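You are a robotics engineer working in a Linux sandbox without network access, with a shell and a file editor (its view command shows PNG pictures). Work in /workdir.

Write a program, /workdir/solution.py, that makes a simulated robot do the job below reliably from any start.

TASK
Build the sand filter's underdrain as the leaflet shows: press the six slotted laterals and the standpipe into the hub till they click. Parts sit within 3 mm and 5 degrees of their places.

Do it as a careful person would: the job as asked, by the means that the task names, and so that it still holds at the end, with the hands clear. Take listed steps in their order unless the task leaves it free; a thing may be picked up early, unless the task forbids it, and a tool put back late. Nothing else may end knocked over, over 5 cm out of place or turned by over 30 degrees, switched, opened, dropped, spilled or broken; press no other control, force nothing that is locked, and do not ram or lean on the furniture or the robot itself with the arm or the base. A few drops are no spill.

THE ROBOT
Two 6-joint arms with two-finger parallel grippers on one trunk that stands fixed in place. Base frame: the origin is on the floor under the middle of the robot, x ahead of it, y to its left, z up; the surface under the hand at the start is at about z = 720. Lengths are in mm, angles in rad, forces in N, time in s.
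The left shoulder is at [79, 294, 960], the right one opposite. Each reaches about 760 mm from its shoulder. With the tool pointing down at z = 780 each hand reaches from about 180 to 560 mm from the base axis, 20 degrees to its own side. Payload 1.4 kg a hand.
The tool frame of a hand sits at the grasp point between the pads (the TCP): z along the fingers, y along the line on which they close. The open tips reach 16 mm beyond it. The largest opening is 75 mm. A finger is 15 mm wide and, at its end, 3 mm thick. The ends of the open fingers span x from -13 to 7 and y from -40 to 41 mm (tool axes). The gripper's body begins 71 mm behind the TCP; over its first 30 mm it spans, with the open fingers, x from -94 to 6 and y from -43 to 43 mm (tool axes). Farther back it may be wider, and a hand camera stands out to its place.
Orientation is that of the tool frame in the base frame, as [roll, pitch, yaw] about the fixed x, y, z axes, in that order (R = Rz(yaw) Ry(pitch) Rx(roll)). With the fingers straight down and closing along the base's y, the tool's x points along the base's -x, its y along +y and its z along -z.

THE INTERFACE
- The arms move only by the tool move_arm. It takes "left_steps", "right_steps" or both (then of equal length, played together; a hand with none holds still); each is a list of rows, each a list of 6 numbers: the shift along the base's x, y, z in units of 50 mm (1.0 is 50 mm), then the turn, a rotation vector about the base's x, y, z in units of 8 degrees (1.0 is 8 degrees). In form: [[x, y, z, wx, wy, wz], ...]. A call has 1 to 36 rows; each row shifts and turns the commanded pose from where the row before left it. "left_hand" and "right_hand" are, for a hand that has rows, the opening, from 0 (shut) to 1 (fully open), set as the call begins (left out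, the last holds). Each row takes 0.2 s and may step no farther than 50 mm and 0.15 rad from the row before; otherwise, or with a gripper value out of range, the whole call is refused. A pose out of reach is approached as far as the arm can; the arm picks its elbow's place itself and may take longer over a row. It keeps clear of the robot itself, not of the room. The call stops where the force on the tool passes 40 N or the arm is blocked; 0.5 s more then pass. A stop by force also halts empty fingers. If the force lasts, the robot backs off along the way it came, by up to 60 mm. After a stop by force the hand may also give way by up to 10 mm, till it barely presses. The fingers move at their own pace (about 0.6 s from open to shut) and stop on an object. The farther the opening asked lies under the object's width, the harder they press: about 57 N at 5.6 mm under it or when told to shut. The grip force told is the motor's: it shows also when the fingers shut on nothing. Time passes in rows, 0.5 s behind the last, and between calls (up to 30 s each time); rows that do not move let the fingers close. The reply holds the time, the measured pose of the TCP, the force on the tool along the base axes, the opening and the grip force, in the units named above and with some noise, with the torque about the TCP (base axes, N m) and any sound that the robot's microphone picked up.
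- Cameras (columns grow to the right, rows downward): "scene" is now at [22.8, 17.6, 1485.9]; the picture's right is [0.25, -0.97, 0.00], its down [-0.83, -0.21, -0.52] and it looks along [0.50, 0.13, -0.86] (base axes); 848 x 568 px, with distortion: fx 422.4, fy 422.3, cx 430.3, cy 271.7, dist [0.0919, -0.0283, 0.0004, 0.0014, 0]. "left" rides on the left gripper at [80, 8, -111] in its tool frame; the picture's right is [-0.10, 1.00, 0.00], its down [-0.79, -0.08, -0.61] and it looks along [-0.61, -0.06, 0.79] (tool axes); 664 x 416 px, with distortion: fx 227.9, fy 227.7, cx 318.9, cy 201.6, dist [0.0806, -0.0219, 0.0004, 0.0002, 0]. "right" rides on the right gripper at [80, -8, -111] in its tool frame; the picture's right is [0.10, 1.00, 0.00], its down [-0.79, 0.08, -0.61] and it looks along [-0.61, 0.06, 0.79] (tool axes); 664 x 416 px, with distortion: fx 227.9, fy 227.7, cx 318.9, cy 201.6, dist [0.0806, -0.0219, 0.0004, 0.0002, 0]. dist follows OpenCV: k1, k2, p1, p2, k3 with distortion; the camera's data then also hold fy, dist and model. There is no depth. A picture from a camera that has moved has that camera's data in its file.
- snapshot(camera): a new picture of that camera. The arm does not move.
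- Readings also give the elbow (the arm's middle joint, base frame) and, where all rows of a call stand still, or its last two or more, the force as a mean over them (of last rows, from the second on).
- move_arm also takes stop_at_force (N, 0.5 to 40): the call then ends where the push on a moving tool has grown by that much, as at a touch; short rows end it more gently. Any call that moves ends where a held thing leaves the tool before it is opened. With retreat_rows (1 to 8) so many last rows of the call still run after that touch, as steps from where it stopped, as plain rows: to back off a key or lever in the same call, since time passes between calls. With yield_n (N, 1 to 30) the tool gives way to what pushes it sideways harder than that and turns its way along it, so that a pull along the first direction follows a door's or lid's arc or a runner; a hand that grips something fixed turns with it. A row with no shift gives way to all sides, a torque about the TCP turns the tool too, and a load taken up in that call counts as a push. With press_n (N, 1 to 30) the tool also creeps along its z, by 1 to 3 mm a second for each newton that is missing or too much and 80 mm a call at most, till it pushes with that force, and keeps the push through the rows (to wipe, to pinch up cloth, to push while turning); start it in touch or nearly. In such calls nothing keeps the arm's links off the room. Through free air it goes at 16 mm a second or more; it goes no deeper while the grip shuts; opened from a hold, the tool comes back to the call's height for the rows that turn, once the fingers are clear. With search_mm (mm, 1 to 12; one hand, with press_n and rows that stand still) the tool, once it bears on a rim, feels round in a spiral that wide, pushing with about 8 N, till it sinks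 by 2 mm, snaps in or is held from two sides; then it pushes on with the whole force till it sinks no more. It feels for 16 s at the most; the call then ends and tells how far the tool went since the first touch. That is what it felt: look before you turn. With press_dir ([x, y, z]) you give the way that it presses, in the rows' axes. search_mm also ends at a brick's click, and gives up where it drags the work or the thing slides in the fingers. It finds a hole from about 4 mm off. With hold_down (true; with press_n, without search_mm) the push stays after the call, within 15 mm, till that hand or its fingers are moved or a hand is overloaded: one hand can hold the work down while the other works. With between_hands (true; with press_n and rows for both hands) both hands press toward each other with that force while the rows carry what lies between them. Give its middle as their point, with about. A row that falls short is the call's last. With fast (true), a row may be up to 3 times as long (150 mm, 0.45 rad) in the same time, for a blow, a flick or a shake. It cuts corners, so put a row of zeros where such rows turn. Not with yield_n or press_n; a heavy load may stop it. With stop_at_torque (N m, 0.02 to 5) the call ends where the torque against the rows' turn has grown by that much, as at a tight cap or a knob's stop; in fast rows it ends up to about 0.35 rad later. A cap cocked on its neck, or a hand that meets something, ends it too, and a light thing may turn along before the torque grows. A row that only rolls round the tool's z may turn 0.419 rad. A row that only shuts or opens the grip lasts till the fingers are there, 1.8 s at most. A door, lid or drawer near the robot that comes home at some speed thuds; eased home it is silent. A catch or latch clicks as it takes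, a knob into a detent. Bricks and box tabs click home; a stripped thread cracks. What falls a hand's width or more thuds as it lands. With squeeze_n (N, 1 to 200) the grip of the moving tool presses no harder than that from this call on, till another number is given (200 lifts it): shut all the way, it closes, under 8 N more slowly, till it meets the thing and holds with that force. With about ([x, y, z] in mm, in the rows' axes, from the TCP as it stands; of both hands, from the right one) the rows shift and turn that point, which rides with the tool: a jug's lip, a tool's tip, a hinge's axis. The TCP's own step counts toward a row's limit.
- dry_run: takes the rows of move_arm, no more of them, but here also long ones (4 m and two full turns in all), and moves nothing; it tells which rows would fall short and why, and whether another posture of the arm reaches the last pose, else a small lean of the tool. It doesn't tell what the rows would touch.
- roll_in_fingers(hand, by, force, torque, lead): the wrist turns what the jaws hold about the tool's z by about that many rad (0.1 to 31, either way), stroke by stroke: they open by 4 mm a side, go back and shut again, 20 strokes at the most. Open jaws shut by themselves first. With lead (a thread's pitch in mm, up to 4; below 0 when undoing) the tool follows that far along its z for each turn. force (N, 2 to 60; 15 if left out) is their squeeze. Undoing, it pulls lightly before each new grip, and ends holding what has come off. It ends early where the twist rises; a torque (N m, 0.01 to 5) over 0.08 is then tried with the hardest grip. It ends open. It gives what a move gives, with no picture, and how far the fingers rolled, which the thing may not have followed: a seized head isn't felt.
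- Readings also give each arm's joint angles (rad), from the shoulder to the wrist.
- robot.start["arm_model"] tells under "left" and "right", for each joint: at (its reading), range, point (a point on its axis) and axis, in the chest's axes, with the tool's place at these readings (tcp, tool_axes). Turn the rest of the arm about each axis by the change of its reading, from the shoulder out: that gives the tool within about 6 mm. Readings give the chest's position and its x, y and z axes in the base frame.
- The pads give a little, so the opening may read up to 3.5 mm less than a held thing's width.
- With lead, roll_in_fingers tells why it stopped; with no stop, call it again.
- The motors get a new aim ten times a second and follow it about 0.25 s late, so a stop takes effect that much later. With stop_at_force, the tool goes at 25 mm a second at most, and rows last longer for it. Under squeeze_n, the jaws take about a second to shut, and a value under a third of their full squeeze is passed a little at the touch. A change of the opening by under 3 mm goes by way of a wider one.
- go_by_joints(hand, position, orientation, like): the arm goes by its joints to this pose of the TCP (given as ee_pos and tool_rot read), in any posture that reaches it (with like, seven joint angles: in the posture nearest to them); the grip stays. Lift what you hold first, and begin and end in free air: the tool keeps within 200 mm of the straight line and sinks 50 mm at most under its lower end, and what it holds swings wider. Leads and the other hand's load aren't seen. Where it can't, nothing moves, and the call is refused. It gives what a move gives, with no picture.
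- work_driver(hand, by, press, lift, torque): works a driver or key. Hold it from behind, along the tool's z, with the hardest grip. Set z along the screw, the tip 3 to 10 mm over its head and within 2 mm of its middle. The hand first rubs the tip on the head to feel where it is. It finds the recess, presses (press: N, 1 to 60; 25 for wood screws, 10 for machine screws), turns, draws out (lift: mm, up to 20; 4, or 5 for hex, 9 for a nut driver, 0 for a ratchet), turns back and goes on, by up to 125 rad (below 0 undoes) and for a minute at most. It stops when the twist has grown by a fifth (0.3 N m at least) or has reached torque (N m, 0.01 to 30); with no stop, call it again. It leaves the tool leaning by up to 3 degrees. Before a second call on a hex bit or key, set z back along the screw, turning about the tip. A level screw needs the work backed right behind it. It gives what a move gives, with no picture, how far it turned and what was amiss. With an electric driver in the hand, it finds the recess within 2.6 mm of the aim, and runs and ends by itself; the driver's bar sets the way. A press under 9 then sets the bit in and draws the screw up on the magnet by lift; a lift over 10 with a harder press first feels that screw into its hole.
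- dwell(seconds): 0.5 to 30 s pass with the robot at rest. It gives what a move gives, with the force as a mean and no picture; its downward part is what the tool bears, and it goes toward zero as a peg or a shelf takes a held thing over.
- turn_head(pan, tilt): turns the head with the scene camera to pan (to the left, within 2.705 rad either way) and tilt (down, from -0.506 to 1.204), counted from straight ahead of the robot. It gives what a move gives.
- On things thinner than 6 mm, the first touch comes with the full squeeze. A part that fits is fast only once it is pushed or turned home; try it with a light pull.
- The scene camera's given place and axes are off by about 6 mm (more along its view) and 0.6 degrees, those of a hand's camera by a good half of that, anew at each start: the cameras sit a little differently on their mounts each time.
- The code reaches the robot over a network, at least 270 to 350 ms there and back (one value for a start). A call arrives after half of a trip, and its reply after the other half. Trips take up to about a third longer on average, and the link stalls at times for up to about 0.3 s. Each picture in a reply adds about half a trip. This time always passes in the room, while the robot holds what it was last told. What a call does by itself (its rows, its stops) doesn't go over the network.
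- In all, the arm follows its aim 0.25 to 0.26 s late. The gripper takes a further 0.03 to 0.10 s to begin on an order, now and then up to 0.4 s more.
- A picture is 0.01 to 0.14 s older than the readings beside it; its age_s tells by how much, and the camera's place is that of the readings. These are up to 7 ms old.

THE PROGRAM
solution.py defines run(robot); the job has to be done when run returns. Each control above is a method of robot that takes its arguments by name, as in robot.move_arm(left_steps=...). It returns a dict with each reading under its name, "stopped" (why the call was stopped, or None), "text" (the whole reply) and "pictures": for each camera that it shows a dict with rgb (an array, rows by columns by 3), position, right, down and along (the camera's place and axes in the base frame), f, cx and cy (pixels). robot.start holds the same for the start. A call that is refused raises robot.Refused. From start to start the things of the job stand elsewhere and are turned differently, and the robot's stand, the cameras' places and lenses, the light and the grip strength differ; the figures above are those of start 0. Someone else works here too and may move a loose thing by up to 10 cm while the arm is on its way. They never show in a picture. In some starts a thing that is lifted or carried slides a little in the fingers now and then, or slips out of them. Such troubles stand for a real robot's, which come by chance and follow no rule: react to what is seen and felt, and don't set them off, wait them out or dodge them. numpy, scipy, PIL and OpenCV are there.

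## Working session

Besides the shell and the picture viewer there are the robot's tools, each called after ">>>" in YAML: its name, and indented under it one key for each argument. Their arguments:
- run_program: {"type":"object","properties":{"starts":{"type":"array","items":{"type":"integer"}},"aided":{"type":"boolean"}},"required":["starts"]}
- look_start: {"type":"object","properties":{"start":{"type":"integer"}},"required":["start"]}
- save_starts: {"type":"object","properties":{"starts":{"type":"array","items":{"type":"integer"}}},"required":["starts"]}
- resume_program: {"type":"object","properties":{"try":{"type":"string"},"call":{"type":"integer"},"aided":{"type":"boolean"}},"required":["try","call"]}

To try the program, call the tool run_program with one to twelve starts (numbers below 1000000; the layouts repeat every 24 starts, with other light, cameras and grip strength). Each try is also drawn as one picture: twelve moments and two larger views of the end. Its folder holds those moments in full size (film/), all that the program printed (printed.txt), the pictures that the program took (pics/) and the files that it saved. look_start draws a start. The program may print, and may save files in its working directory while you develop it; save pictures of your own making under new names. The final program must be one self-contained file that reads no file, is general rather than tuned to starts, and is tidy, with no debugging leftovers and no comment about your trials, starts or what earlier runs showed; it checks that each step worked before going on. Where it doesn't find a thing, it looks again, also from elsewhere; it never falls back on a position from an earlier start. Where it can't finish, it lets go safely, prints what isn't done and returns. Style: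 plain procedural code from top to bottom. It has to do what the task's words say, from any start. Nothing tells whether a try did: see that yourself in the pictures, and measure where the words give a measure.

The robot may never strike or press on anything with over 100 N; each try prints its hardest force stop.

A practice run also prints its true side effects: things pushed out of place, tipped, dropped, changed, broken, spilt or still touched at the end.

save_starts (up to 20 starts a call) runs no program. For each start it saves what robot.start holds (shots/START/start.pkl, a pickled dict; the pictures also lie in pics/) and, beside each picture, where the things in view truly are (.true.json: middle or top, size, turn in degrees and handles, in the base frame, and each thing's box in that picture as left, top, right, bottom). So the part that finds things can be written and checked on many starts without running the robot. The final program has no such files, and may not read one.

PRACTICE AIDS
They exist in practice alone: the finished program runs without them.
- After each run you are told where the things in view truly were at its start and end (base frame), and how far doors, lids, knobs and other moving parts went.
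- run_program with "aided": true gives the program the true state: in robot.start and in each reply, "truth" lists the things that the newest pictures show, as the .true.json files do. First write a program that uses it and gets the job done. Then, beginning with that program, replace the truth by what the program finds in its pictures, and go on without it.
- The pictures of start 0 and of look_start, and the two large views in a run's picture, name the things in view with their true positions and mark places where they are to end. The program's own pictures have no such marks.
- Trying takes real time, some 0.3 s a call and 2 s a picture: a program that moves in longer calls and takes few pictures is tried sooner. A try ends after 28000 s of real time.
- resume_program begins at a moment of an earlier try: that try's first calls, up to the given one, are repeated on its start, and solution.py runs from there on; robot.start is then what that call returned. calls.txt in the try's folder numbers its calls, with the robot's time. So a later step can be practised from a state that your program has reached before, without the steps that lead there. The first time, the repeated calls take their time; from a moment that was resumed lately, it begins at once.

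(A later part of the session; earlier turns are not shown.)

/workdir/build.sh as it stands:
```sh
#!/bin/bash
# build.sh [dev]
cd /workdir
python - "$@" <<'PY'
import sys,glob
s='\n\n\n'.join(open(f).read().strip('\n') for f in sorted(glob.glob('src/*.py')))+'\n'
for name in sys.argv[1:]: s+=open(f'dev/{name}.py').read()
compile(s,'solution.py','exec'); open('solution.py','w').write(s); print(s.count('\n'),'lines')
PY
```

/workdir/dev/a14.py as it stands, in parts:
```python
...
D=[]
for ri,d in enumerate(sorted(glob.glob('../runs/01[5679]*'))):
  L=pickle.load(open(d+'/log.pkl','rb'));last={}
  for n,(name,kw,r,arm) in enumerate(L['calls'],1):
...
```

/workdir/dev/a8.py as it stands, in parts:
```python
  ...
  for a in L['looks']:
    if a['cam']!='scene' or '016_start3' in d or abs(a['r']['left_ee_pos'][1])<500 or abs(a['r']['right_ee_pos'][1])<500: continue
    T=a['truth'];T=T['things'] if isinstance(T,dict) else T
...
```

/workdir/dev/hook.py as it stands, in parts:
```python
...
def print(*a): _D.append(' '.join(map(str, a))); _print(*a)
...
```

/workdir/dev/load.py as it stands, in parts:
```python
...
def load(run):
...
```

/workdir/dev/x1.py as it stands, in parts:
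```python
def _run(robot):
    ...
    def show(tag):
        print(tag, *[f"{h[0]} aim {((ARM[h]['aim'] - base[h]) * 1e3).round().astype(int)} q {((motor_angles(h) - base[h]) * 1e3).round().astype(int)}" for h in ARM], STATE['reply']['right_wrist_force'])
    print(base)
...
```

>>> run_program:
  starts: [8,10,11,12,13,14,15,16,18,20,21,23]
  aided: true

```text
start 8: the program ran to its end; ended at 729 s after 308 calls; force stops 0; side effects: none; picture: runs/020_start8/film.png
truly, at the start (base frame, mm): filter hub middle [533.0, 198.0, 749.0], turned -74.0 degrees; slotted lateral middle [410.0, 452.0, 734.0], turned -86.0 degrees; slotted lateral middle [531.0, 388.0, 734.0], turned -80.0 degrees; slotted lateral middle [430.0, 308.0, 734.0], turned -96.0 degrees; slotted lateral middle [364.0, -12.0, 734.0], turned -76.0 degrees; slotted lateral middle [528.0, -57.0, 734.0], turned -54.0 degrees; slotted lateral middle [466.0, -185.0, 734.0], turned -81.0 degrees; standpipe middle [651.0, -140.0, 748.0], turned -9.0 degrees
truly, at the end (base frame, mm): filter hub middle [395.0, 42.0, 749.0], turned 150.0 degrees; slotted lateral middle [395.0, 136.0, 741.0], turned -180.0 degrees; slotted lateral middle [477.0, 89.0, 741.0], turned 120.0 degrees; slotted lateral middle [477.0, -5.0, 741.0], turned 60.0 degrees; slotted lateral middle [313.0, 89.0, 741.0], turned -120.0 degrees; slotted lateral middle [313.0, -5.0, 741.0], turned -60.0 degrees; slotted lateral middle [395.0, -52.0, 741.0], turned 0.0 degrees; standpipe middle [395.0, 42.0, 859.0], turned -17.0 degrees; hinge pin middle [333.0, 726.0, 730.0], turned -90.0 degrees; hose cuff middle [435.0, 710.0, 748.0], turned -90.0 degrees
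6 of the 6 laterals are in the hub, and the standpipe is.

start 10: the program ran to its end; ended at 729 s after 307 calls; force stops 0; side effects: none; picture: runs/020_start10/film.png
truly, at the start (base frame, mm): filter hub middle [493.0, -20.0, 749.0], turned -163.0 degrees; slotted lateral middle [537.0, 485.0, 734.0], turned -95.0 degrees; slotted lateral middle [521.0, 387.0, 734.0], turned -91.0 degrees; slotted lateral middle [490.0, 193.0, 734.0], turned -96.0 degrees; slotted lateral middle [453.0, -120.0, 734.0], turned -87.0 degrees; slotted lateral middle [450.0, -181.0, 734.0], turned -86.0 degrees; slotted lateral middle [502.0, -255.0, 734.0], turned -109.0 degrees; standpipe middle [652.0, -196.0, 748.0], turned -28.0 degrees; hinge pin middle [333.0, 726.0, 730.0], turned -90.0 degrees; hose cuff middle [435.0, 710.0, 748.0], turned -90.0 degrees; vacuum head wheel middle [556.0, 650.0, 748.0], turned -90.0 degrees; vacuum head wheel middle [554.0, 710.0, 748.0], turned -90.0 degrees; pipe rest middle [653.0, -197.0, 727.0], turned -117.0 degrees; wheel rest middle [555.0, 740.0, 725.0], turned -90.0 degrees; vacuum head wheel middle [556.0, 770.0, 748.0], turned -90.0 degrees; vacuum head wheel middle [556.0, 830.0, 748.0], turned -90.0 degrees
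truly, at the end (base frame, mm): filter hub middle [444.0, 45.0, 749.0], turned -29.0 degrees; slotted lateral middle [443.0, 139.0, 741.0], turned -179.0 degrees; slotted lateral middle [362.0, 91.0, 741.0], turned -119.0 degrees; slotted lateral middle [363.0, -3.0, 741.0], turned -59.0 degrees; slotted lateral middle [525.0, 93.0, 741.0], turned 121.0 degrees; slotted lateral middle [526.0, -1.0, 741.0], turned 61.0 degrees; slotted lateral middle [445.0, -49.0, 741.0], turned 1.0 degrees; standpipe middle [444.0, 45.0, 859.0], turned 111.0 degrees; hinge pin middle [333.0, 726.0, 730.0], turned -90.0 degrees; hose cuff middle [435.0, 710.0, 748.0], turned -90.0 degrees
6 of the 6 laterals are in the hub, and the standpipe is.

start 11: the program ran to its end; ended at 724 s after 302 calls; force stops 0; side effects: none; picture: runs/020_start11/film.png
truly, at the start (base frame, mm): filter hub middle [515.0, 123.0, 749.0], turned 6.0 degrees; slotted lateral middle [555.0, 379.0, 734.0], turned -81.0 degrees; slotted lateral middle [388.0, 298.0, 734.0], turned -95.0 degrees; slotted lateral middle [384.0, 142.0, 734.0], turned -106.0 degrees; slotted lateral middle [461.0, -189.0, 734.0], turned -76.0 degrees; slotted lateral middle [487.0, -275.0, 734.0], turned -86.0 degrees; slotted lateral middle [547.0, -392.0, 734.0], turned -69.0 degrees; standpipe middle [606.0, -203.0, 748.0], turned 11.0 degrees; pipe rest middle [607.0, -203.0, 727.0], turned -79.0 degrees
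truly, at the end (base frame, mm): filter hub middle [398.0, 22.0, 749.0], turned -88.0 degrees; slotted lateral middle [396.0, 116.0, 741.0], turned -178.0 degrees; slotted lateral middle [479.0, 71.0, 741.0], turned 122.0 degrees; slotted lateral middle [481.0, -23.0, 741.0], turned 62.0 degrees; slotted lateral middle [315.0, 66.0, 741.0], turned -118.0 degrees; slotted lateral middle [318.0, -28.0, 741.0], turned -58.0 degrees; slotted lateral middle [401.0, -73.0, 741.0], turned 2.0 degrees; standpipe middle [398.0, 22.0, 859.0], turned -19.0 degrees; hinge pin middle [333.0, 626.0, 730.0], turned -90.0 degrees; hose cuff middle [435.0, 610.0, 748.0], turned -90.0 degrees
6 of the 6 laterals are in the hub, and the standpipe is.

start 12: the program ran to its end; ended at 919 s after 424 calls; force stops 0; side effects: none; picture: runs/020_start12/film.png
truly, at the start (base frame, mm): filter hub middle [502.0, 156.0, 749.0], turned -41.0 degrees; slotted lateral middle [367.0, 458.0, 734.0], turned -100.0 degrees; slotted lateral middle [507.0, 387.0, 734.0], turned -65.0 degrees; slotted lateral middle [475.0, 307.0, 734.0], turned -92.0 degrees; slotted lateral middle [367.0, 8.0, 734.0], turned -69.0 degrees; slotted lateral middle [439.0, -170.0, 734.0], turned -65.0 degrees; slotted lateral middle [403.0, -267.0, 734.0], turned -74.0 degrees; standpipe middle [610.0, -56.0, 748.0], turned 11.0 degrees; hinge pin middle [333.0, 726.0, 730.0], turned -90.0 degrees; hose cuff middle [435.0, 710.0, 748.0], turned -90.0 degrees; vacuum head wheel middle [556.0, 650.0, 748.0], turned -90.0 degrees; vacuum head wheel middle [554.0, 710.0, 748.0], turned -90.0 degrees
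truly, at the end (base frame, mm): filter hub middle [407.0, 36.0, 749.0], turned 89.0 degrees; slotted lateral middle [409.0, 130.0, 741.0], turned 179.0 degrees; slotted lateral middle [327.0, 85.0, 741.0], turned -121.0 degrees; slotted lateral middle [324.0, -9.0, 741.0], turned -61.0 degrees; slotted lateral middle [490.0, 81.0, 741.0], turned 119.0 degrees; slotted lateral middle [488.0, -13.0, 741.0], turned 59.0 degrees; slotted lateral middle [405.0, -58.0, 741.0], turned -1.0 degrees; standpipe middle [407.0, 36.0, 859.0], turned -6.0 degrees; hinge pin middle [333.0, 726.0, 730.0], turned -90.0 degrees; hose cuff middle [435.0, 710.0, 748.0], turned -90.0 degrees
6 of the 6 laterals are in the hub, and the standpipe is.

start 13: the program ran to its end; ended at 782 s after 324 calls; force stops 0; side effects: drain pipe on the floor; picture: runs/020_start13/film.png
truly, at the start (base frame, mm): filter hub middle [450.0, 33.0, 749.0], turned -156.0 degrees; slotted lateral middle [476.0, 491.0, 734.0], turned -92.0 degrees; slotted lateral middle [615.0, 456.0, 734.0], turned -78.0 degrees; slotted lateral middle [570.0, 376.0, 734.0], turned -74.0 degrees; slotted lateral middle [491.0, -63.0, 734.0], turned -86.0 degrees; slotted lateral middle [594.0, -121.0, 734.0], turned -87.0 degrees; slotted lateral middle [563.0, -243.0, 734.0], turned -94.0 degrees; standpipe middle [702.0, -156.0, 748.0], turned 1.0 degrees
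truly, at the end (base frame, mm): filter hub middle [436.0, 40.0, 749.0], turned 88.0 degrees; slotted lateral middle [520.0, 84.0, 741.0], turned 118.0 degrees; slotted lateral middle [440.0, 134.0, 741.0], turned 178.0 degrees; slotted lateral middle [516.0, -10.0, 741.0], turned 58.0 degrees; slotted lateral middle [357.0, 90.0, 741.0], turned -122.0 degrees; slotted lateral middle [353.0, -4.0, 741.0], turned -62.0 degrees; slotted lateral middle [433.0, -54.0, 741.0], turned -2.0 degrees; standpipe middle [699.0, -457.0, 20.0], turned -179.0 degrees; hinge pin middle [433.0, 776.0, 730.0], turned -90.0 degrees
Trouble: the standpipe slipped out of the right hand
Trouble: the standpipe slipped out of the right hand
Trouble: the standpipe is not to be seen
Trouble: the standpipe is not to be seen
Trouble: the standpipe is not to be seen
Trouble: the standpipe is not to be seen
Trouble: the standpipe is not to be seen
Trouble: the standpipe is not to be seen
6 of the 6 laterals are in the hub, and the standpipe is not.

start 14: the program ran to its end; ended at 715 s after 305 calls; force stops 0; side effects: none; picture: runs/020_start14/film.png
truly, at the start (base frame, mm): filter hub middle [540.0, 226.0, 749.0], turned 78.0 degrees; slotted lateral middle [491.0, 462.0, 734.0], turned -77.0 degrees; slotted lateral middle [671.0, 362.0, 734.0], turned -86.0 degrees; slotted lateral middle [473.0, 317.0, 734.0], turned -86.0 degrees; slotted lateral middle [467.0, -71.0, 734.0], turned -53.0 degrees; slotted lateral middle [545.0, -167.0, 734.0], turned -93.0 degrees; slotted lateral middle [593.0, -239.0, 734.0], turned -99.0 degrees; standpipe middle [738.0, -149.0, 748.0], turned -11.0 degrees
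truly, at the end (base frame, mm): filter hub middle [441.0, 31.0, 749.0], turned -150.0 degrees; slotted lateral middle [442.0, 126.0, 741.0], turned 180.0 degrees; slotted lateral middle [360.0, 79.0, 741.0], turned -120.0 degrees; slotted lateral middle [359.0, -15.0, 741.0], turned -60.0 degrees; slotted lateral middle [523.0, 78.0, 741.0], turned 120.0 degrees; slotted lateral middle [523.0, -16.0, 741.0], turned 60.0 degrees; slotted lateral middle [441.0, -63.0, 741.0], turned 0.0 degrees; standpipe middle [441.0, 31.0, 859.0], turned -33.0 degrees; hinge pin middle [433.0, 726.0, 730.0], turned -90.0 degrees
6 of the 6 laterals are in the hub, and the standpipe is.

start 15: the program ran to its end; ended at 859 s after 347 calls; force stops 0; side effects: none; picture: runs/020_start15/film.png
truly, at the start (base frame, mm): filter hub middle [481.0, -15.0, 749.0], turned -64.0 degrees; slotted lateral middle [485.0, 467.0, 734.0], turned -73.0 degrees; slotted lateral middle [522.0, 247.0, 734.0], turned -83.0 degrees; slotted lateral middle [437.0, 353.0, 734.0], turned -107.0 degrees; slotted lateral middle [304.0, -57.0, 734.0], turned -76.0 degrees; slotted lateral middle [426.0, -146.0, 734.0], turned -99.0 degrees; slotted lateral middle [418.0, -244.0, 734.0], turned -99.0 degrees; standpipe middle [581.0, -220.0, 748.0], turned 10.0 degrees; pipe rest middle [583.0, -220.0, 727.0], turned -80.0 degrees
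truly, at the end (base frame, mm): filter hub middle [387.0, 45.0, 749.0], turned 30.0 degrees; slotted lateral middle [386.0, 139.0, 741.0], turned -180.0 degrees; slotted lateral middle [306.0, -3.0, 741.0], turned -60.0 degrees; slotted lateral middle [305.0, 92.0, 741.0], turned -120.0 degrees; slotted lateral middle [388.0, -49.0, 741.0], turned 0.0 degrees; slotted lateral middle [468.0, 93.0, 741.0], turned 120.0 degrees; slotted lateral middle [469.0, -1.0, 741.0], turned 60.0 degrees; standpipe middle [387.0, 45.0, 859.0], turned 0.0 degrees; vacuum head wheel middle [506.0, 650.0, 748.0], turned -90.0 degrees
Trouble: the left hand does not get to see the hub
6 of the 6 laterals are in the hub, and the standpipe is.

start 16: the program ran to its end; ended at 817 s after 339 calls; force stops 0; side effects: none; picture: runs/020_start16/film.png
truly, at the start (base frame, mm): filter hub middle [452.0, 100.0, 749.0], turned 149.0 degrees; slotted lateral middle [424.0, 354.0, 734.0], turned -92.0 degrees; slotted lateral middle [437.0, 273.0, 734.0], turned -75.0 degrees; slotted lateral middle [642.0, 87.0, 734.0], turned -55.0 degrees; slotted lateral middle [465.0, -194.0, 734.0], turned -66.0 degrees; slotted lateral middle [482.0, -269.0, 734.0], turned -90.0 degrees; slotted lateral middle [508.0, -393.0, 734.0], turned -73.0 degrees; standpipe middle [646.0, -325.0, 748.0], turned -17.0 degrees
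truly, at the end (base frame, mm): filter hub middle [428.0, 33.0, 749.0], turned -90.0 degrees; slotted lateral middle [428.0, 127.0, 741.0], turned 180.0 degrees; slotted lateral middle [346.0, -14.0, 741.0], turned -60.0 degrees; slotted lateral middle [346.0, 80.0, 741.0], turned -120.0 degrees; slotted lateral middle [509.0, 79.0, 741.0], turned 120.0 degrees; slotted lateral middle [509.0, -15.0, 741.0], turned 60.0 degrees; slotted lateral middle [427.0, -62.0, 741.0], turned 0.0 degrees; standpipe middle [428.0, 33.0, 859.0], turned -15.0 degrees; hinge pin middle [383.0, 626.0, 730.0], turned -90.0 degrees; hose cuff middle [485.0, 610.0, 748.0], turned -90.0 degrees
Trouble: the right hand does not get to see the hub
6 of the 6 laterals are in the hub, and the standpipe is.

start 18: the program ran to its end; ended at 755 s after 334 calls; force stops 0; side effects: none; picture: runs/020_start18/film.png
truly, at the start (base frame, mm): filter hub middle [413.0, 71.0, 749.0], turned -126.0 degrees; slotted lateral middle [444.0, 453.0, 734.0], turned -97.0 degrees; slotted lateral middle [429.0, 377.0, 734.0], turned -101.0 degrees; slotted lateral middle [485.0, 230.0, 734.0], turned -95.0 degrees; slotted lateral middle [411.0, -75.0, 734.0], turned -100.0 degrees; slotted lateral middle [410.0, -177.0, 734.0], turned -102.0 degrees; slotted lateral middle [582.0, -204.0, 734.0], turned -100.0 degrees; standpipe middle [720.0, -188.0, 748.0], turned 6.0 degrees
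truly, at the end (base frame, mm): filter hub middle [398.0, 26.0, 749.0], turned -31.0 degrees; slotted lateral middle [400.0, 120.0, 741.0], turned 179.0 degrees; slotted lateral middle [317.0, 75.0, 741.0], turned -121.0 degrees; slotted lateral middle [315.0, -19.0, 741.0], turned -61.0 degrees; slotted lateral middle [481.0, 72.0, 741.0], turned 119.0 degrees; slotted lateral middle [479.0, -23.0, 741.0], turned 59.0 degrees; slotted lateral middle [396.0, -68.0, 741.0], turned -1.0 degrees; standpipe middle [398.0, 26.0, 859.0], turned 84.0 degrees; hinge pin middle [383.0, 726.0, 730.0], turned -90.0 degrees; hose cuff middle [485.0, 710.0, 748.0], turned -90.0 degrees
Trouble: the right hand has no clear way
Trouble: the right hand has no clear way
6 of the 6 laterals are in the hub, and the standpipe is.

start 20: the program ran to its end; ended at 806 s after 353 calls; force stops 0; side effects: none; picture: runs/020_start20/film.png
truly, at the start (base frame, mm): filter hub middle [373.0, 212.0, 749.0], turned -125.0 degrees; slotted lateral middle [464.0, 481.0, 734.0], turned -88.0 degrees; slotted lateral middle [345.0, 388.0, 734.0], turned -85.0 degrees; slotted lateral middle [357.0, 328.0, 734.0], turned -87.0 degrees; slotted lateral middle [471.0, -36.0, 734.0], turned -70.0 degrees; slotted lateral middle [290.0, -45.0, 734.0], turned -70.0 degrees; slotted lateral middle [391.0, -185.0, 734.0], turned -101.0 degrees; standpipe middle [553.0, -226.0, 748.0], turned 7.0 degrees; pipe rest middle [555.0, -227.0, 727.0], turned -82.0 degrees; leaflet middle [680.0, 168.0, 853.0], turned -97.0 degrees
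truly, at the end (base frame, mm): filter hub middle [395.0, 21.0, 749.0], turned -31.0 degrees; slotted lateral middle [395.0, 116.0, 741.0], turned 179.0 degrees; slotted lateral middle [313.0, 69.0, 741.0], turned -121.0 degrees; slotted lateral middle [312.0, -25.0, 741.0], turned -61.0 degrees; slotted lateral middle [477.0, 68.0, 741.0], turned 119.0 degrees; slotted lateral middle [394.0, -73.0, 741.0], turned -1.0 degrees; slotted lateral middle [476.0, -27.0, 741.0], turned 59.0 degrees; standpipe middle [395.0, 21.0, 859.0], turned 8.0 degrees; hinge pin middle [283.0, 726.0, 730.0], turned -90.0 degrees; hose cuff middle [385.0, 710.0, 748.0], turned -90.0 degrees; vacuum head wheel middle [506.0, 650.0, 748.0], turned -90.0 degrees; vacuum head wheel middle [504.0, 710.0, 748.0], turned -90.0 degrees
6 of the 6 laterals are in the hub, and the standpipe is.

start 21: the program ran to its end; ended at 689 s after 285 calls; force stops 0; side effects: none; picture: runs/020_start21/film.png
truly, at the start (base frame, mm): filter hub middle [498.0, 60.0, 749.0], turned -152.0 degrees; slotted lateral middle [429.0, 466.0, 734.0], turned -52.0 degrees; slotted lateral middle [574.0, 405.0, 734.0], turned -104.0 degrees; slotted lateral middle [362.0, 189.0, 734.0], turned -60.0 degrees; slotted lateral middle [420.0, -103.0, 734.0], turned -102.0 degrees; slotted lateral middle [463.0, -194.0, 734.0], turned -95.0 degrees; slotted lateral middle [371.0, -270.0, 734.0], turned -96.0 degrees; standpipe middle [607.0, -142.0, 748.0], turned -4.0 degrees
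truly, at the end (base frame, mm): filter hub middle [392.0, 30.0, 749.0], turned 90.0 degrees; slotted lateral middle [392.0, 124.0, 741.0], turned -180.0 degrees; slotted lateral middle [474.0, 78.0, 741.0], turned 120.0 degrees; slotted lateral middle [474.0, -17.0, 741.0], turned 60.0 degrees; slotted lateral middle [310.0, 77.0, 741.0], turned -120.0 degrees; slotted lateral middle [311.0, -18.0, 741.0], turned -60.0 degrees; slotted lateral middle [393.0, -64.0, 741.0], turned 0.0 degrees; standpipe middle [392.0, 30.0, 859.0], turned -14.0 degrees; hinge pin middle [333.0, 726.0, 730.0], turned -90.0 degrees; hose cuff middle [435.0, 710.0, 748.0], turned -90.0 degrees
6 of the 6 laterals are in the hub, and the standpipe is.

start 23: the program ran to its end; ended at 972 s after 384 calls; force stops 0; side effects: none; picture: runs/020_start23/film.png
truly, at the start (base frame, mm): filter hub middle [451.0, 84.0, 749.0], turned -14.0 degrees; slotted lateral middle [440.0, 440.0, 734.0], turned -110.0 degrees; slotted lateral middle [412.0, 353.0, 734.0], turned -84.0 degrees; slotted lateral middle [403.0, 202.0, 734.0], turned -92.0 degrees; slotted lateral middle [537.0, -106.0, 734.0], turned -85.0 degrees; slotted lateral middle [393.0, -111.0, 734.0], turned -60.0 degrees; slotted lateral middle [432.0, -260.0, 734.0], turned -109.0 degrees; standpipe middle [578.0, -265.0, 748.0], turned 5.0 degrees; pipe rest middle [579.0, -265.0, 727.0], turned -85.0 degrees
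truly, at the end (base frame, mm): filter hub middle [382.0, 40.0, 749.0], turned -149.0 degrees; slotted lateral middle [381.0, 135.0, 741.0], turned -179.0 degrees; slotted lateral middle [463.0, 89.0, 741.0], turned 121.0 degrees; slotted lateral middle [465.0, -6.0, 741.0], turned 61.0 degrees; slotted lateral middle [301.0, -8.0, 741.0], turned -59.0 degrees; slotted lateral middle [300.0, 86.0, 741.0], turned -119.0 degrees; slotted lateral middle [384.0, -54.0, 741.0], turned 1.0 degrees; standpipe middle [382.0, 40.0, 859.0], turned 2.0 degrees; hinge pin middle [333.0, 676.0, 730.0], turned -90.0 degrees; hose cuff middle [435.0, 660.0, 748.0], turned -90.0 degrees
Trouble: the left hand does not get to see the hub
Trouble: there is no way to fit the next laterals
Trouble: the standpipe is not to be seen
Trouble: the standpipe is not to be seen
Trouble: the standpipe is not to be seen
Trouble: there is no way to fit the next laterals
Trouble: the standpipe is not to be seen
Trouble: there is no way to fit the next laterals
Trouble: the standpipe is not to be seen
6 of the 6 laterals are in the hub, and the standpipe is not.
```

```bash
cd /workdir/dev; python rep.py 020 | sed 's/l:lat r:lat/LL/g; s/l:hub put/H/g' | cut -c1-520; grep -A40 "fit_pipe" ../runs/020_start13/detail.txt | cut -c1-150 | head -32
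```

```text
020_start10 S0 cal S0 H S0 cal S0 LL <T2 2.9> S2 H S2 LL <T2 3.2> S4 H S4 LL <T2 3.1> S6 r:sta <T1 2.2> S6T OK
020_start11 S0 cal S0 H S0 cal S0 LL <T2 1.8> S2 H S2 LL <T2 2.2> S4 H S4 LL <T2 -0.0> S6 r:sta <T1 2.6> S6T OK
020_start12 S0 cal S0 H S0 cal S0 LL <F1 15.0> back_out ['left'] q0.69@121 <T1 2.1> S2 H S2 LL <F1 18.0> back_out ['left'] q0.74@220 <T1 1.0> S4 H S4 LL <F1 18.2> back_out ['left'] q0.75@317 <F0 16.9> back_out ['left'] q0.73@340 <F0 13.7> back_out ['left'] q0.74@364 <T1 1.4> S6 r:sta <T1 3.3> S6T OK
020_start13 S0 cal cal S0 LL <T2 1.8> S2 H S2 LL <T2 1.5> S4 H S4 LL <T2 2.3> S6 r:sta STOPPED stopped in row 14 (right hand): the held thing left the tool; the commanded pose is now the measured one@259 {the standpipe slipped out of the right hand@259} S6 r:sta STOPPED stopped in row 17 (right hand): the held thing left the tool; the commanded pose is now the measured one@275 {the standpipe slipped out of the right hand@275} HEARD THUD, THUD@276 S6(!7@284) {the standpipe is not to be seen@284} S6(!7@292) {the stan
020_start14 S0 cal S0 H S0 cal S0 LL <T2 -0.4> S2 H S2 LL <T2 -0.8> S4 H S4 LL <T2 -0.3> S6 r:sta <T1 1.9> S6T OK
020_start15 S0 cal {the left hand does not get to see the hub@4} S0 cal S0 H S0 cal S0 LL <T2 3.0> S2 H S2 LL <T2 2.6> S4 r:lat put S4 H S4 LL <T2 3.1> S6 r:sta <T1 2.0> S6T OK
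020_start16 S0 cal cal {the right hand does not get to see the hub@39} S0 H S0 cal S0 LL <T2 5.9> S2 H S2 LL <T2 2.3> S4 H S4 LL <T2 2.4> S6 r:sta <T1 2.6> S6T OK
020_start18 S0 cal cal S0 LL <T2 4.3> S2 H S2 LL <T2 4.3> S4 H S4 LL <T2 3.9> S6 r:sta {the right hand has no clear way@267} put S6 r:sta {the right hand has no clear way@285} put S6 r:sta <T1 4.0> S6T OK
020_start20 S0 cal S0 H S0 cal S0 LL <T2 1.0> S2 H S2 LL <T2 1.4> S4 r:lat put S4 H S4 LL <T2 1.5> S6 r:sta <F0 18.7> <T1 2.8> S6T OK
020_start21 S0 cal cal S0 LL <T2 1.5> S2 H S2 LL <T2 1.4> S4 H S4 LL <T2 1.4> S6 r:sta <T1 1.4> S6T OK
020_start23 S0 cal {the left hand does not get to see the hub@4} S0 cal S0 H S0 cal S0 LL <T2 2.1> S2 H S2 LL <T2 1.7> S4 H S4 LL <T2 0.9> S6 r:sta <T1 3.7> S5(!7@328) {there is no way to fit the next laterals@328} S6(!7@336) {the standpipe is not to be seen@336} S6(!7@344) {the standpipe is not to be seen@344} S6(!7@352) {the standpipe is not to be seen@352} S5(!7@360) {there is no way to fit the next laterals@360} S6(!7@368) {the standpipe is not to be seen@368} S5(!7@376) {there is no way to fit the next lateral
020_start8 S0 cal S0 H S0 cal S0 LL <T2 3.7> S2 H S2 LL <T2 2.7> S4 H S4 LL <T2 2.6> S6 r:sta <T1 2.5> S6T OK
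[246   580] fit_pipe right -40 150
[246   580] pick right standpipe [ 699.6 -141.9  748. ] h91 p0.0 spin -40 grip [-88.1  -0.    7.7]
[249   592]   sight standpipe q0.97 moved [ 0.8 -5.1  1. ] err [-1.5  9.   1. ] yaw 0.5 ttilt 90
[252   596]   sight standpipe q0.96 moved [ 0.  -0.   0.2] err [-1.5  9.   1.2] yaw 0.6 ttilt 90
[257   604]   creep right True [-1.1  1.7 -1.3]
[258   606]   opening 39.2
[259   606]    STOPPED stopped in row 14 (right hand): the held thing left the tool; the commanded pose is now the measured one
Trouble: the standpipe slipped out of the right hand
[262   619] survey 3.6s (0, 1, 2, 3, 4, 5) False 2 hub [434.5  48.3 720. ] h29 p0.0 err [-1.5  8.3  0. ] yaw 0.5 ttilt 0 q0.79
[262   619] fit_pipe right -40 150
[262   619] pick right standpipe [ 698.2 -140.1  748. ] h90 p0.0 spin -40 grip [-88.1  -0.    7.7]
[265   631]   sight standpipe q0.96 moved [ 1.7 -5.5  0.2] err [-1.1  8.4  1.2] yaw -179.9 ttilt 90
[269   636]   sight standpipe q0.96 moved [-0.1  0.   0.1] err [-1.2  8.4  1.4] yaw -179.8 ttilt 90
[273   643]   creep right True [-1.2  0.8 -1.1]
[274   645]   opening 39.2
[275   645]    STOPPED stopped in row 17 (right hand): the held thing left the tool; the commanded pose is now the measured one
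Trouble: the standpipe slipped out of the right hand
[276   649]    heard thud, thud
[284   674] survey 13.0s (0, 1, 2, 3, 4, 5) False 1 hub [434.5  48.3 720. ] h29 p0.0 err [-1.5  8.3  0. ] yaw 0.5 ttilt 0 q0.78
Trouble: the standpipe is not to be seen
[292   696] survey 12.4s (0, 1, 2, 3, 4, 5) False 1 hub [434.4  48.2 720. ] h28 p0.0 err [-1.6  8.2  0. ] yaw 0.5 ttilt 0 q0.78
Trouble: the standpipe is not to be seen
[300   718] survey 14.3s (0, 1, 2, 3, 4, 5) False 1 hub [434.5  48.2 720. ] h28 p0.0 err [-1.5  8.2  0. ] yaw 0.5 ttilt 0 q0.80
Trouble: the standpipe is not to be seen
[308   740] survey 12.0s (0, 1, 2, 3, 4, 5) False 1 hub [434.5  48.3 720. ] h28 p0.0 err [-1.5  8.3  0. ] yaw 0.5 ttilt 0 q0.79
Trouble: the standpipe is not to be seen
[316   760] survey 12.2s (0, 1, 2, 3, 4, 5) False 1 hub [434.4  48.3 720. ] h29 p0.0 err [-1.6  8.3  0. ] yaw 0.5 ttilt 0 q0.79
Trouble: the standpipe is not to be seen
[324   781] survey 13.5s (0, 1, 2, 3, 4, 5) False 1 hub [434.4  48.1 720. ] h28 p0.0 err [-1.6  8.1  0. ] yaw 0.4 ttilt 0 q0.78
Trouble: the standpipe is not to be seen
6 of the 6 laterals are in the hub, and the standpipe is not.
[324   781] END
```

```bash
cd /workdir/dev; cat > a15.py <<'E'
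exec(open('lib.py').read())
np.set_printoptions(precision=1,suppress=True,linewidth=200)
for d in sorted(glob.glob('../runs/01[5679]*')+glob.glob('../runs/020*')):
  L=pickle.load(open(d+'/log.pkl','rb'));out=[]
  for n,(name,kw,r,arm) in enumerate(L['calls'],1):
    if kw.get('right_hand')==0 and 35<r['right_opening']<42:
        r2=L['calls'][n][2];out.append(f"{n} o{r['right_opening']} F{r['right_gripper_force']} -> o{r2['right_opening']} rows{len(L['calls'][n][1].get('right_steps',[]))} {'SLIP' if r2['stopped'] else ''}")
  if out: print(d[-11:],out)
L=pickle.load(open('../runs/020_start13/log.pkl','rb'))
for n in (258,259,274,275):
    name,kw,r,arm=L['calls'][n-1];print(n,r['t'],r['right_ee_pos'],r['right_tool_rot'],r['right_wrist_force'],r['right_wrist_torque'],r['right_opening'])
    if n in (259,275): print(np.cumsum(np.array(kw['right_steps'])*np.repeat([50,8],3),0)[1:18:3])
for a in L['looks']:
    if a['n'] in (262,278): print([t for t in (a['truth']['things'] if isinstance(a['truth'],dict) else a['truth']) if 'pipe' in t['name']])
E
python a15.py | cut -c1-330
```

```text
/015_start0 ['283 o39.2 F56.8 -> o39.2 rows36 ']
/016_start2 ['338 o39.1 F54.2 -> o39.1 rows36 ']
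/016_start6 ['356 o38.9 F51.0 -> o38.9 rows7 ', '378 o39.2 F51.0 -> o39.2 rows7 ', '397 o38.2 F50.8 -> o38.2 rows36 ']
/017_start5 ['305 o39.2 F51.8 -> o0.0 rows36 SLIP', '321 o38.9 F51.6 -> o38.9 rows36 ']
/017_start7 ['276 o38.9 F59.1 -> o38.9 rows36 ']
/019_start1 ['297 o38.1 F58.8 -> o38.1 rows36 ']
019_start17 ['333 o38.8 F56.9 -> o38.8 rows36 ']
019_start19 ['288 o38.6 F59.5 -> o38.6 rows36 ']
/019_start3 ['308 o38.9 F51.1 -> o38.9 rows36 ']
/019_start4 ['341 o39.1 F58.9 -> o39.1 rows36 ', '373 o38.8 F59.2 -> o38.8 rows36 ']
020_start10 ['282 o39.4 F58.1 -> o39.1 rows36 ']
020_start11 ['278 o38.9 F52.9 -> o38.9 rows36 ']
020_start12 ['400 o38.4 F51.3 -> o38.4 rows36 ']
020_start13 ['258 o39.2 F52.6 -> o0.0 rows36 SLIP', '274 o39.2 F52.9 -> o0.0 rows36 SLIP']
020_start14 ['281 o39.2 F56.7 -> o39.2 rows36 ']
020_start15 ['319 o38.5 F53.5 -> o38.5 rows36 ']
020_start16 ['314 o38.3 F49.9 -> o38.2 rows36 ']
020_start18 ['267 o38.2 F56.8 -> o38.2 rows7 ', '285 o39.0 F57.2 -> o39.0 rows8 ', '308 o39.0 F57.0 -> o39.0 rows36 ']
020_start20 ['308 o39.2 F56.3 -> o39.2 rows36 ']
020_start21 ['259 o39.1 F55.8 -> o39.1 rows36 ']
020_start23 ['300 o38.8 F59.7 -> o38.8 rows36 ']
/020_start8 ['284 o38.4 F57.2 -> o38.1 rows36 ']
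258 606.4 [700.0, -242.5, 760.6] [2.418, -0.246, 1.728] [-10.1, 0.0, 2.6] [0.07, -0.09, 0.02] 39.2
259 609.9 [701.1, -244.7, 874.8] [2.424, -0.241, 1.714] [2.8, 0.2, 1.4] [0.04, 0.08, 0.0] 0.0
[[  2.3  -1.1  34.2  -0.2  -1.   -0.5]
 [  1.9  -1.1  60.   -0.2  -1.1  -0.5]
 [  9.4  -1.5 109.4  -0.3  -3.1  -0.5]
 [  7.5  -1.4 149.   -0.3  -3.1  -0.5]
 [  5.6  -1.3 184.8  -0.3  -3.1  -0.5]
 [  4.2  -1.2 209.3  -0.3  -3.1  -0.5]]
274 645.1 [698.4, -241.6, 760.0] [2.415, -0.242, 1.716] [-5.7, 0.3, 2.7] [0.08, -0.03, 0.08] 39.2
275 649.3 [699.5, -244.0, 907.9] [2.419, -0.234, 1.703] [4.1, -0.7, 1.5] [-0.01, 0.08, 0.02] 0.0
[[  1.5  -1.1  32.1  -0.2  -1.3  -0.4]
 [  1.2  -1.1  57.2  -0.2  -1.4  -0.4]
 [  8.9  -1.4 105.9  -0.3  -3.4  -0.4]
 [  7.   -1.4 145.6  -0.3  -3.4  -0.4]
 [  5.   -1.3 182.9  -0.3  -3.4  -0.4]
 [  3.4  -1.2 211.7  -0.3  -3.4  -0.4]]
[{'name': 'standpipe', 'centre': [701.0, -154.0, 747.0], 'size': [40.0, 40.0, 199.0], 'yaw': -179.0, 'tilt': 90, 'foot_top_z': [723.0, 772.0]}]
[{'name': 'standpipe', 'centre': [699.0, -457.0, 20.0], 'size': [40.0, 40.0, 199.0], 'yaw': -179.0, 'tilt': 90, 'foot_top_z': [-6.0, 46.0]}]
```

```bash
cd /workdir/dev; cat > x4.py <<'E'
def run(robot):
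    for i in range(12):
        r=robot.move_arm(right_steps=[[0,0,.2,0,0,0]]*2)
        s=robot.snapshot(camera='right' if i%2 else 'scene')
        T=s['truth'];T=T['things'] if isinstance(T,dict) else T
        print(r['t'],r['right_ee_pos'],r['right_opening'],r['right_gripper_force'],r['stopped'],r.get('heard'),[(t['centre'],t['tilt']) for t in T if t['name']=='standpipe'])
        if r['stopped']: break
E
cd ..; ./build.sh x4; sed -n 256,261p runs/020_start13/calls.txt | cut -c1-120
```

```text
1264 lines
256 602.8 s move_arm
257 604.2 s move_arm
258 606.4 s move_arm
259 609.9 s move_arm
260 617.5 s move_arm
261 618.6 s go_by_joints
```

>>> resume_program:
  try: "020_start13"
  call: 258
  aided: true

```text
start 13: the program ran to its end; ended at 616 s after 10 calls; force stops 0; side effects: none; picture: runs/021_start13/film.png
truly, at the start (base frame, mm): filter hub middle [450.0, 33.0, 749.0], turned -156.0 degrees; slotted lateral middle [476.0, 491.0, 734.0], turned -92.0 degrees; slotted lateral middle [615.0, 456.0, 734.0], turned -78.0 degrees; slotted lateral middle [570.0, 376.0, 734.0], turned -74.0 degrees; slotted lateral middle [491.0, -63.0, 734.0], turned -86.0 degrees; slotted lateral middle [594.0, -121.0, 734.0], turned -87.0 degrees; slotted lateral middle [563.0, -243.0, 734.0], turned -94.0 degrees; standpipe middle [702.0, -156.0, 748.0], turned 1.0 degrees
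truly, at the end (base frame, mm): filter hub middle [436.0, 40.0, 749.0], turned 88.0 degrees; slotted lateral middle [520.0, 84.0, 741.0], turned 118.0 degrees; slotted lateral middle [440.0, 134.0, 741.0], turned 178.0 degrees; slotted lateral middle [516.0, -10.0, 741.0], turned 58.0 degrees; slotted lateral middle [357.0, 90.0, 741.0], turned -122.0 degrees; slotted lateral middle [353.0, -4.0, 741.0], turned -62.0 degrees; slotted lateral middle [433.0, -54.0, 741.0], turned -2.0 degrees; standpipe middle [695.0, -155.0, 747.0], turned 178.0 degrees; pipe rest middle [695.0, -156.0, 727.0], turned -92.0 degrees; hinge pin middle [433.0, 776.0, 730.0], turned -90.0 degrees
607.6 [699.4, -242.4, 761.4] 39.2 52.9 None None [([703.0, -156.0, 748.0], 90)]
609.5 [693.8, -242.3, 763.5] 39.2 52.6 None None [([696.0, -156.0, 749.0], 90)]
611.4 [689.6, -242.5, 775.3] 39.2 53.3 None None [([691.0, -157.0, 759.0], 90)]
613.5 [690.7, -242.7, 800.6] 22.6 0.1 None None [([695.0, -155.0, 747.0], 90)]
615.1 [690.7, -243.3, 799.3] 0.0 33.9 stopped in row 1 (right hand): the held thing left the tool; the commanded pose is now the measured one None [([695.0, -155.0, 747.0], 90)]
```

```bash
cd /workdir/dev; python - <<'E'
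import pickle,cv2,numpy as np
L=pickle.load(open('../runs/020_start13/log.pkl','rb'))
im=[a['pic']['rgb'] for a in L['looks'] if a['n'] in (246,282)]
cv2.imwrite('/tmp/a.png',np.hstack(im)[...,::-1])
L=pickle.load(open('../runs/017_start5/log.pkl','rb'))
for n in (305,306): name,kw,r,arm=L['calls'][n-1];print(n,r['t'],r['right_ee_pos'],r['stopped'])
E
```

```text
305 704.6 [602.2, -241.0, 751.4] None
306 707.6 [602.9, -240.5, 823.2] stopped in row 11 (right hand): the held thing left the tool; the commanded pose is now the measured one
```

View /tmp/a.png

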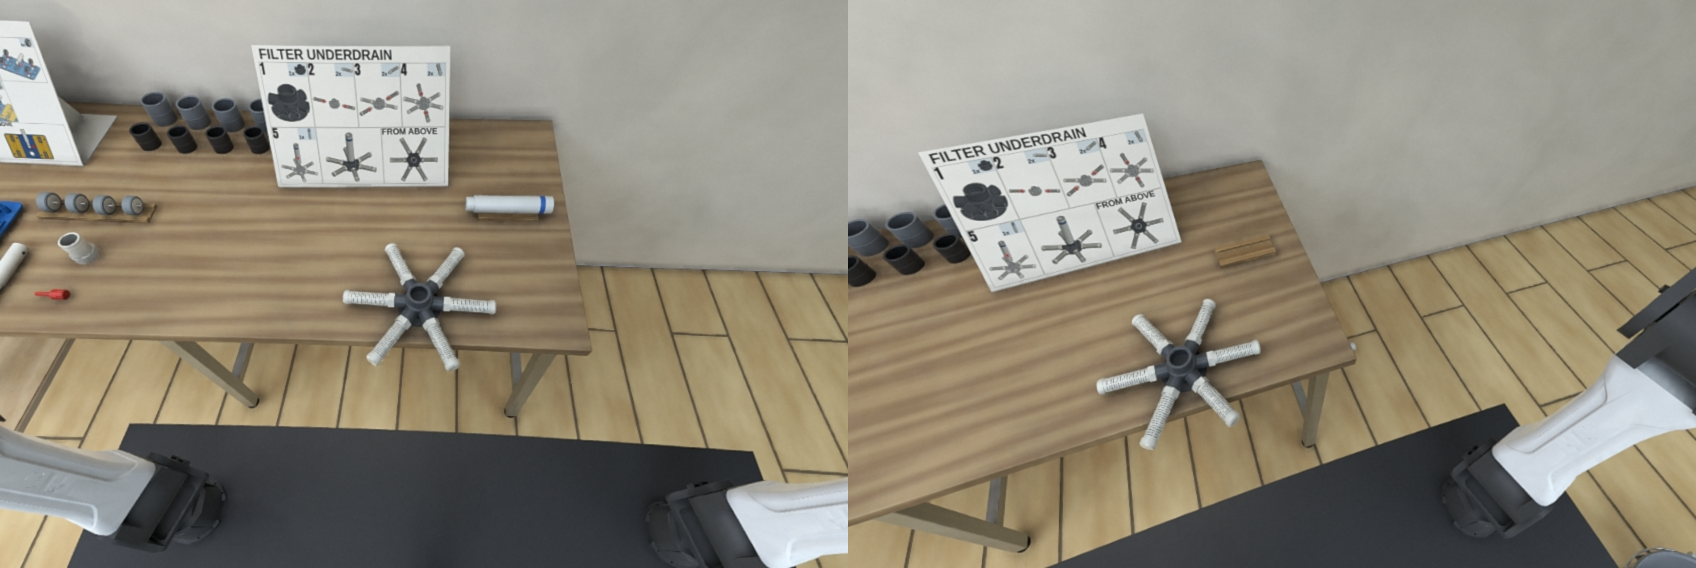

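```bash
cd /workdir/dev; cat > x4.py <<'E'
def run(robot):
    r=robot.start;R=Rotation.from_euler('xyz',r['right_tool_rot']).as_matrix()
    def show(r,cam):
        s=robot.snapshot(camera=cam)
        T=s['truth'];T=T['things'] if isinstance(T,dict) else T
        print(r['t'],r['right_ee_pos'],r['right_opening'],r['right_gripper_force'],r['stopped'],r.get('heard'),[(t['centre'],t['tilt']) for t in T if t['name']=='standpipe'])
    r=robot.move_arm(right_steps=[[*(R[:,2]*4/50),0,0,0]]*2+[[0]*6])
    r=robot.move_arm(right_steps=[[0]*6]*5,right_hand=0);show(r,'right')
    for i in range(7):
        r=robot.move_arm(right_steps=[[0,0,.2,0,0,0]]*2);show(r,'right')
        if r['stopped']: break
E
cd ..; ./build.sh x4
```

```text
1268 lines
```

>>> resume_program:
  try: "020_start13"
  call: 257
  aided: true

```text
start 13: the program ran to its end; ended at 618 s after 13 calls; force stops 0; side effects: none; picture: runs/022_start13/film.png
truly, at the start (base frame, mm): filter hub middle [450.0, 33.0, 749.0], turned -156.0 degrees; slotted lateral middle [476.0, 491.0, 734.0], turned -92.0 degrees; slotted lateral middle [615.0, 456.0, 734.0], turned -78.0 degrees; slotted lateral middle [570.0, 376.0, 734.0], turned -74.0 degrees; slotted lateral middle [491.0, -63.0, 734.0], turned -86.0 degrees; slotted lateral middle [594.0, -121.0, 734.0], turned -87.0 degrees; slotted lateral middle [563.0, -243.0, 734.0], turned -94.0 degrees; standpipe middle [702.0, -156.0, 748.0], turned 1.0 degrees
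truly, at the end (base frame, mm): filter hub middle [436.0, 40.0, 749.0], turned 88.0 degrees; slotted lateral middle [520.0, 84.0, 741.0], turned 118.0 degrees; slotted lateral middle [440.0, 134.0, 741.0], turned 178.0 degrees; slotted lateral middle [516.0, -10.0, 741.0], turned 58.0 degrees; slotted lateral middle [357.0, 90.0, 741.0], turned -122.0 degrees; slotted lateral middle [353.0, -4.0, 741.0], turned -62.0 degrees; slotted lateral middle [433.0, -54.0, 741.0], turned -2.0 degrees; standpipe middle [700.0, -157.0, 748.0], turned -177.0 degrees; pipe rest middle [699.0, -157.0, 727.0], turned -87.0 degrees; hinge pin middle [433.0, 776.0, 730.0], turned -90.0 degrees
607.8 [705.5, -241.3, 756.3] 39.2 52.6 None None [([704.0, -155.0, 748.0], 90)]
609.6 [706.0, -241.1, 757.8] 39.2 52.4 None None [([704.0, -155.0, 748.0], 90)]
611.5 [700.4, -241.3, 759.6] 39.2 52.9 None None [([698.0, -156.0, 748.0], 90)]
613.3 [696.9, -241.4, 774.2] 39.2 52.5 None None [([694.0, -155.0, 763.0], 90)]
615.3 [695.3, -240.9, 790.9] 40.8 0.6 None None [([700.0, -157.0, 748.0], 90)]
616.9 [695.9, -241.8, 793.1] 0.0 37.7 stopped in row 1 (right hand): the held thing left the tool; the commanded pose is now the measured one None [([700.0, -157.0, 748.0], 90)]
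```

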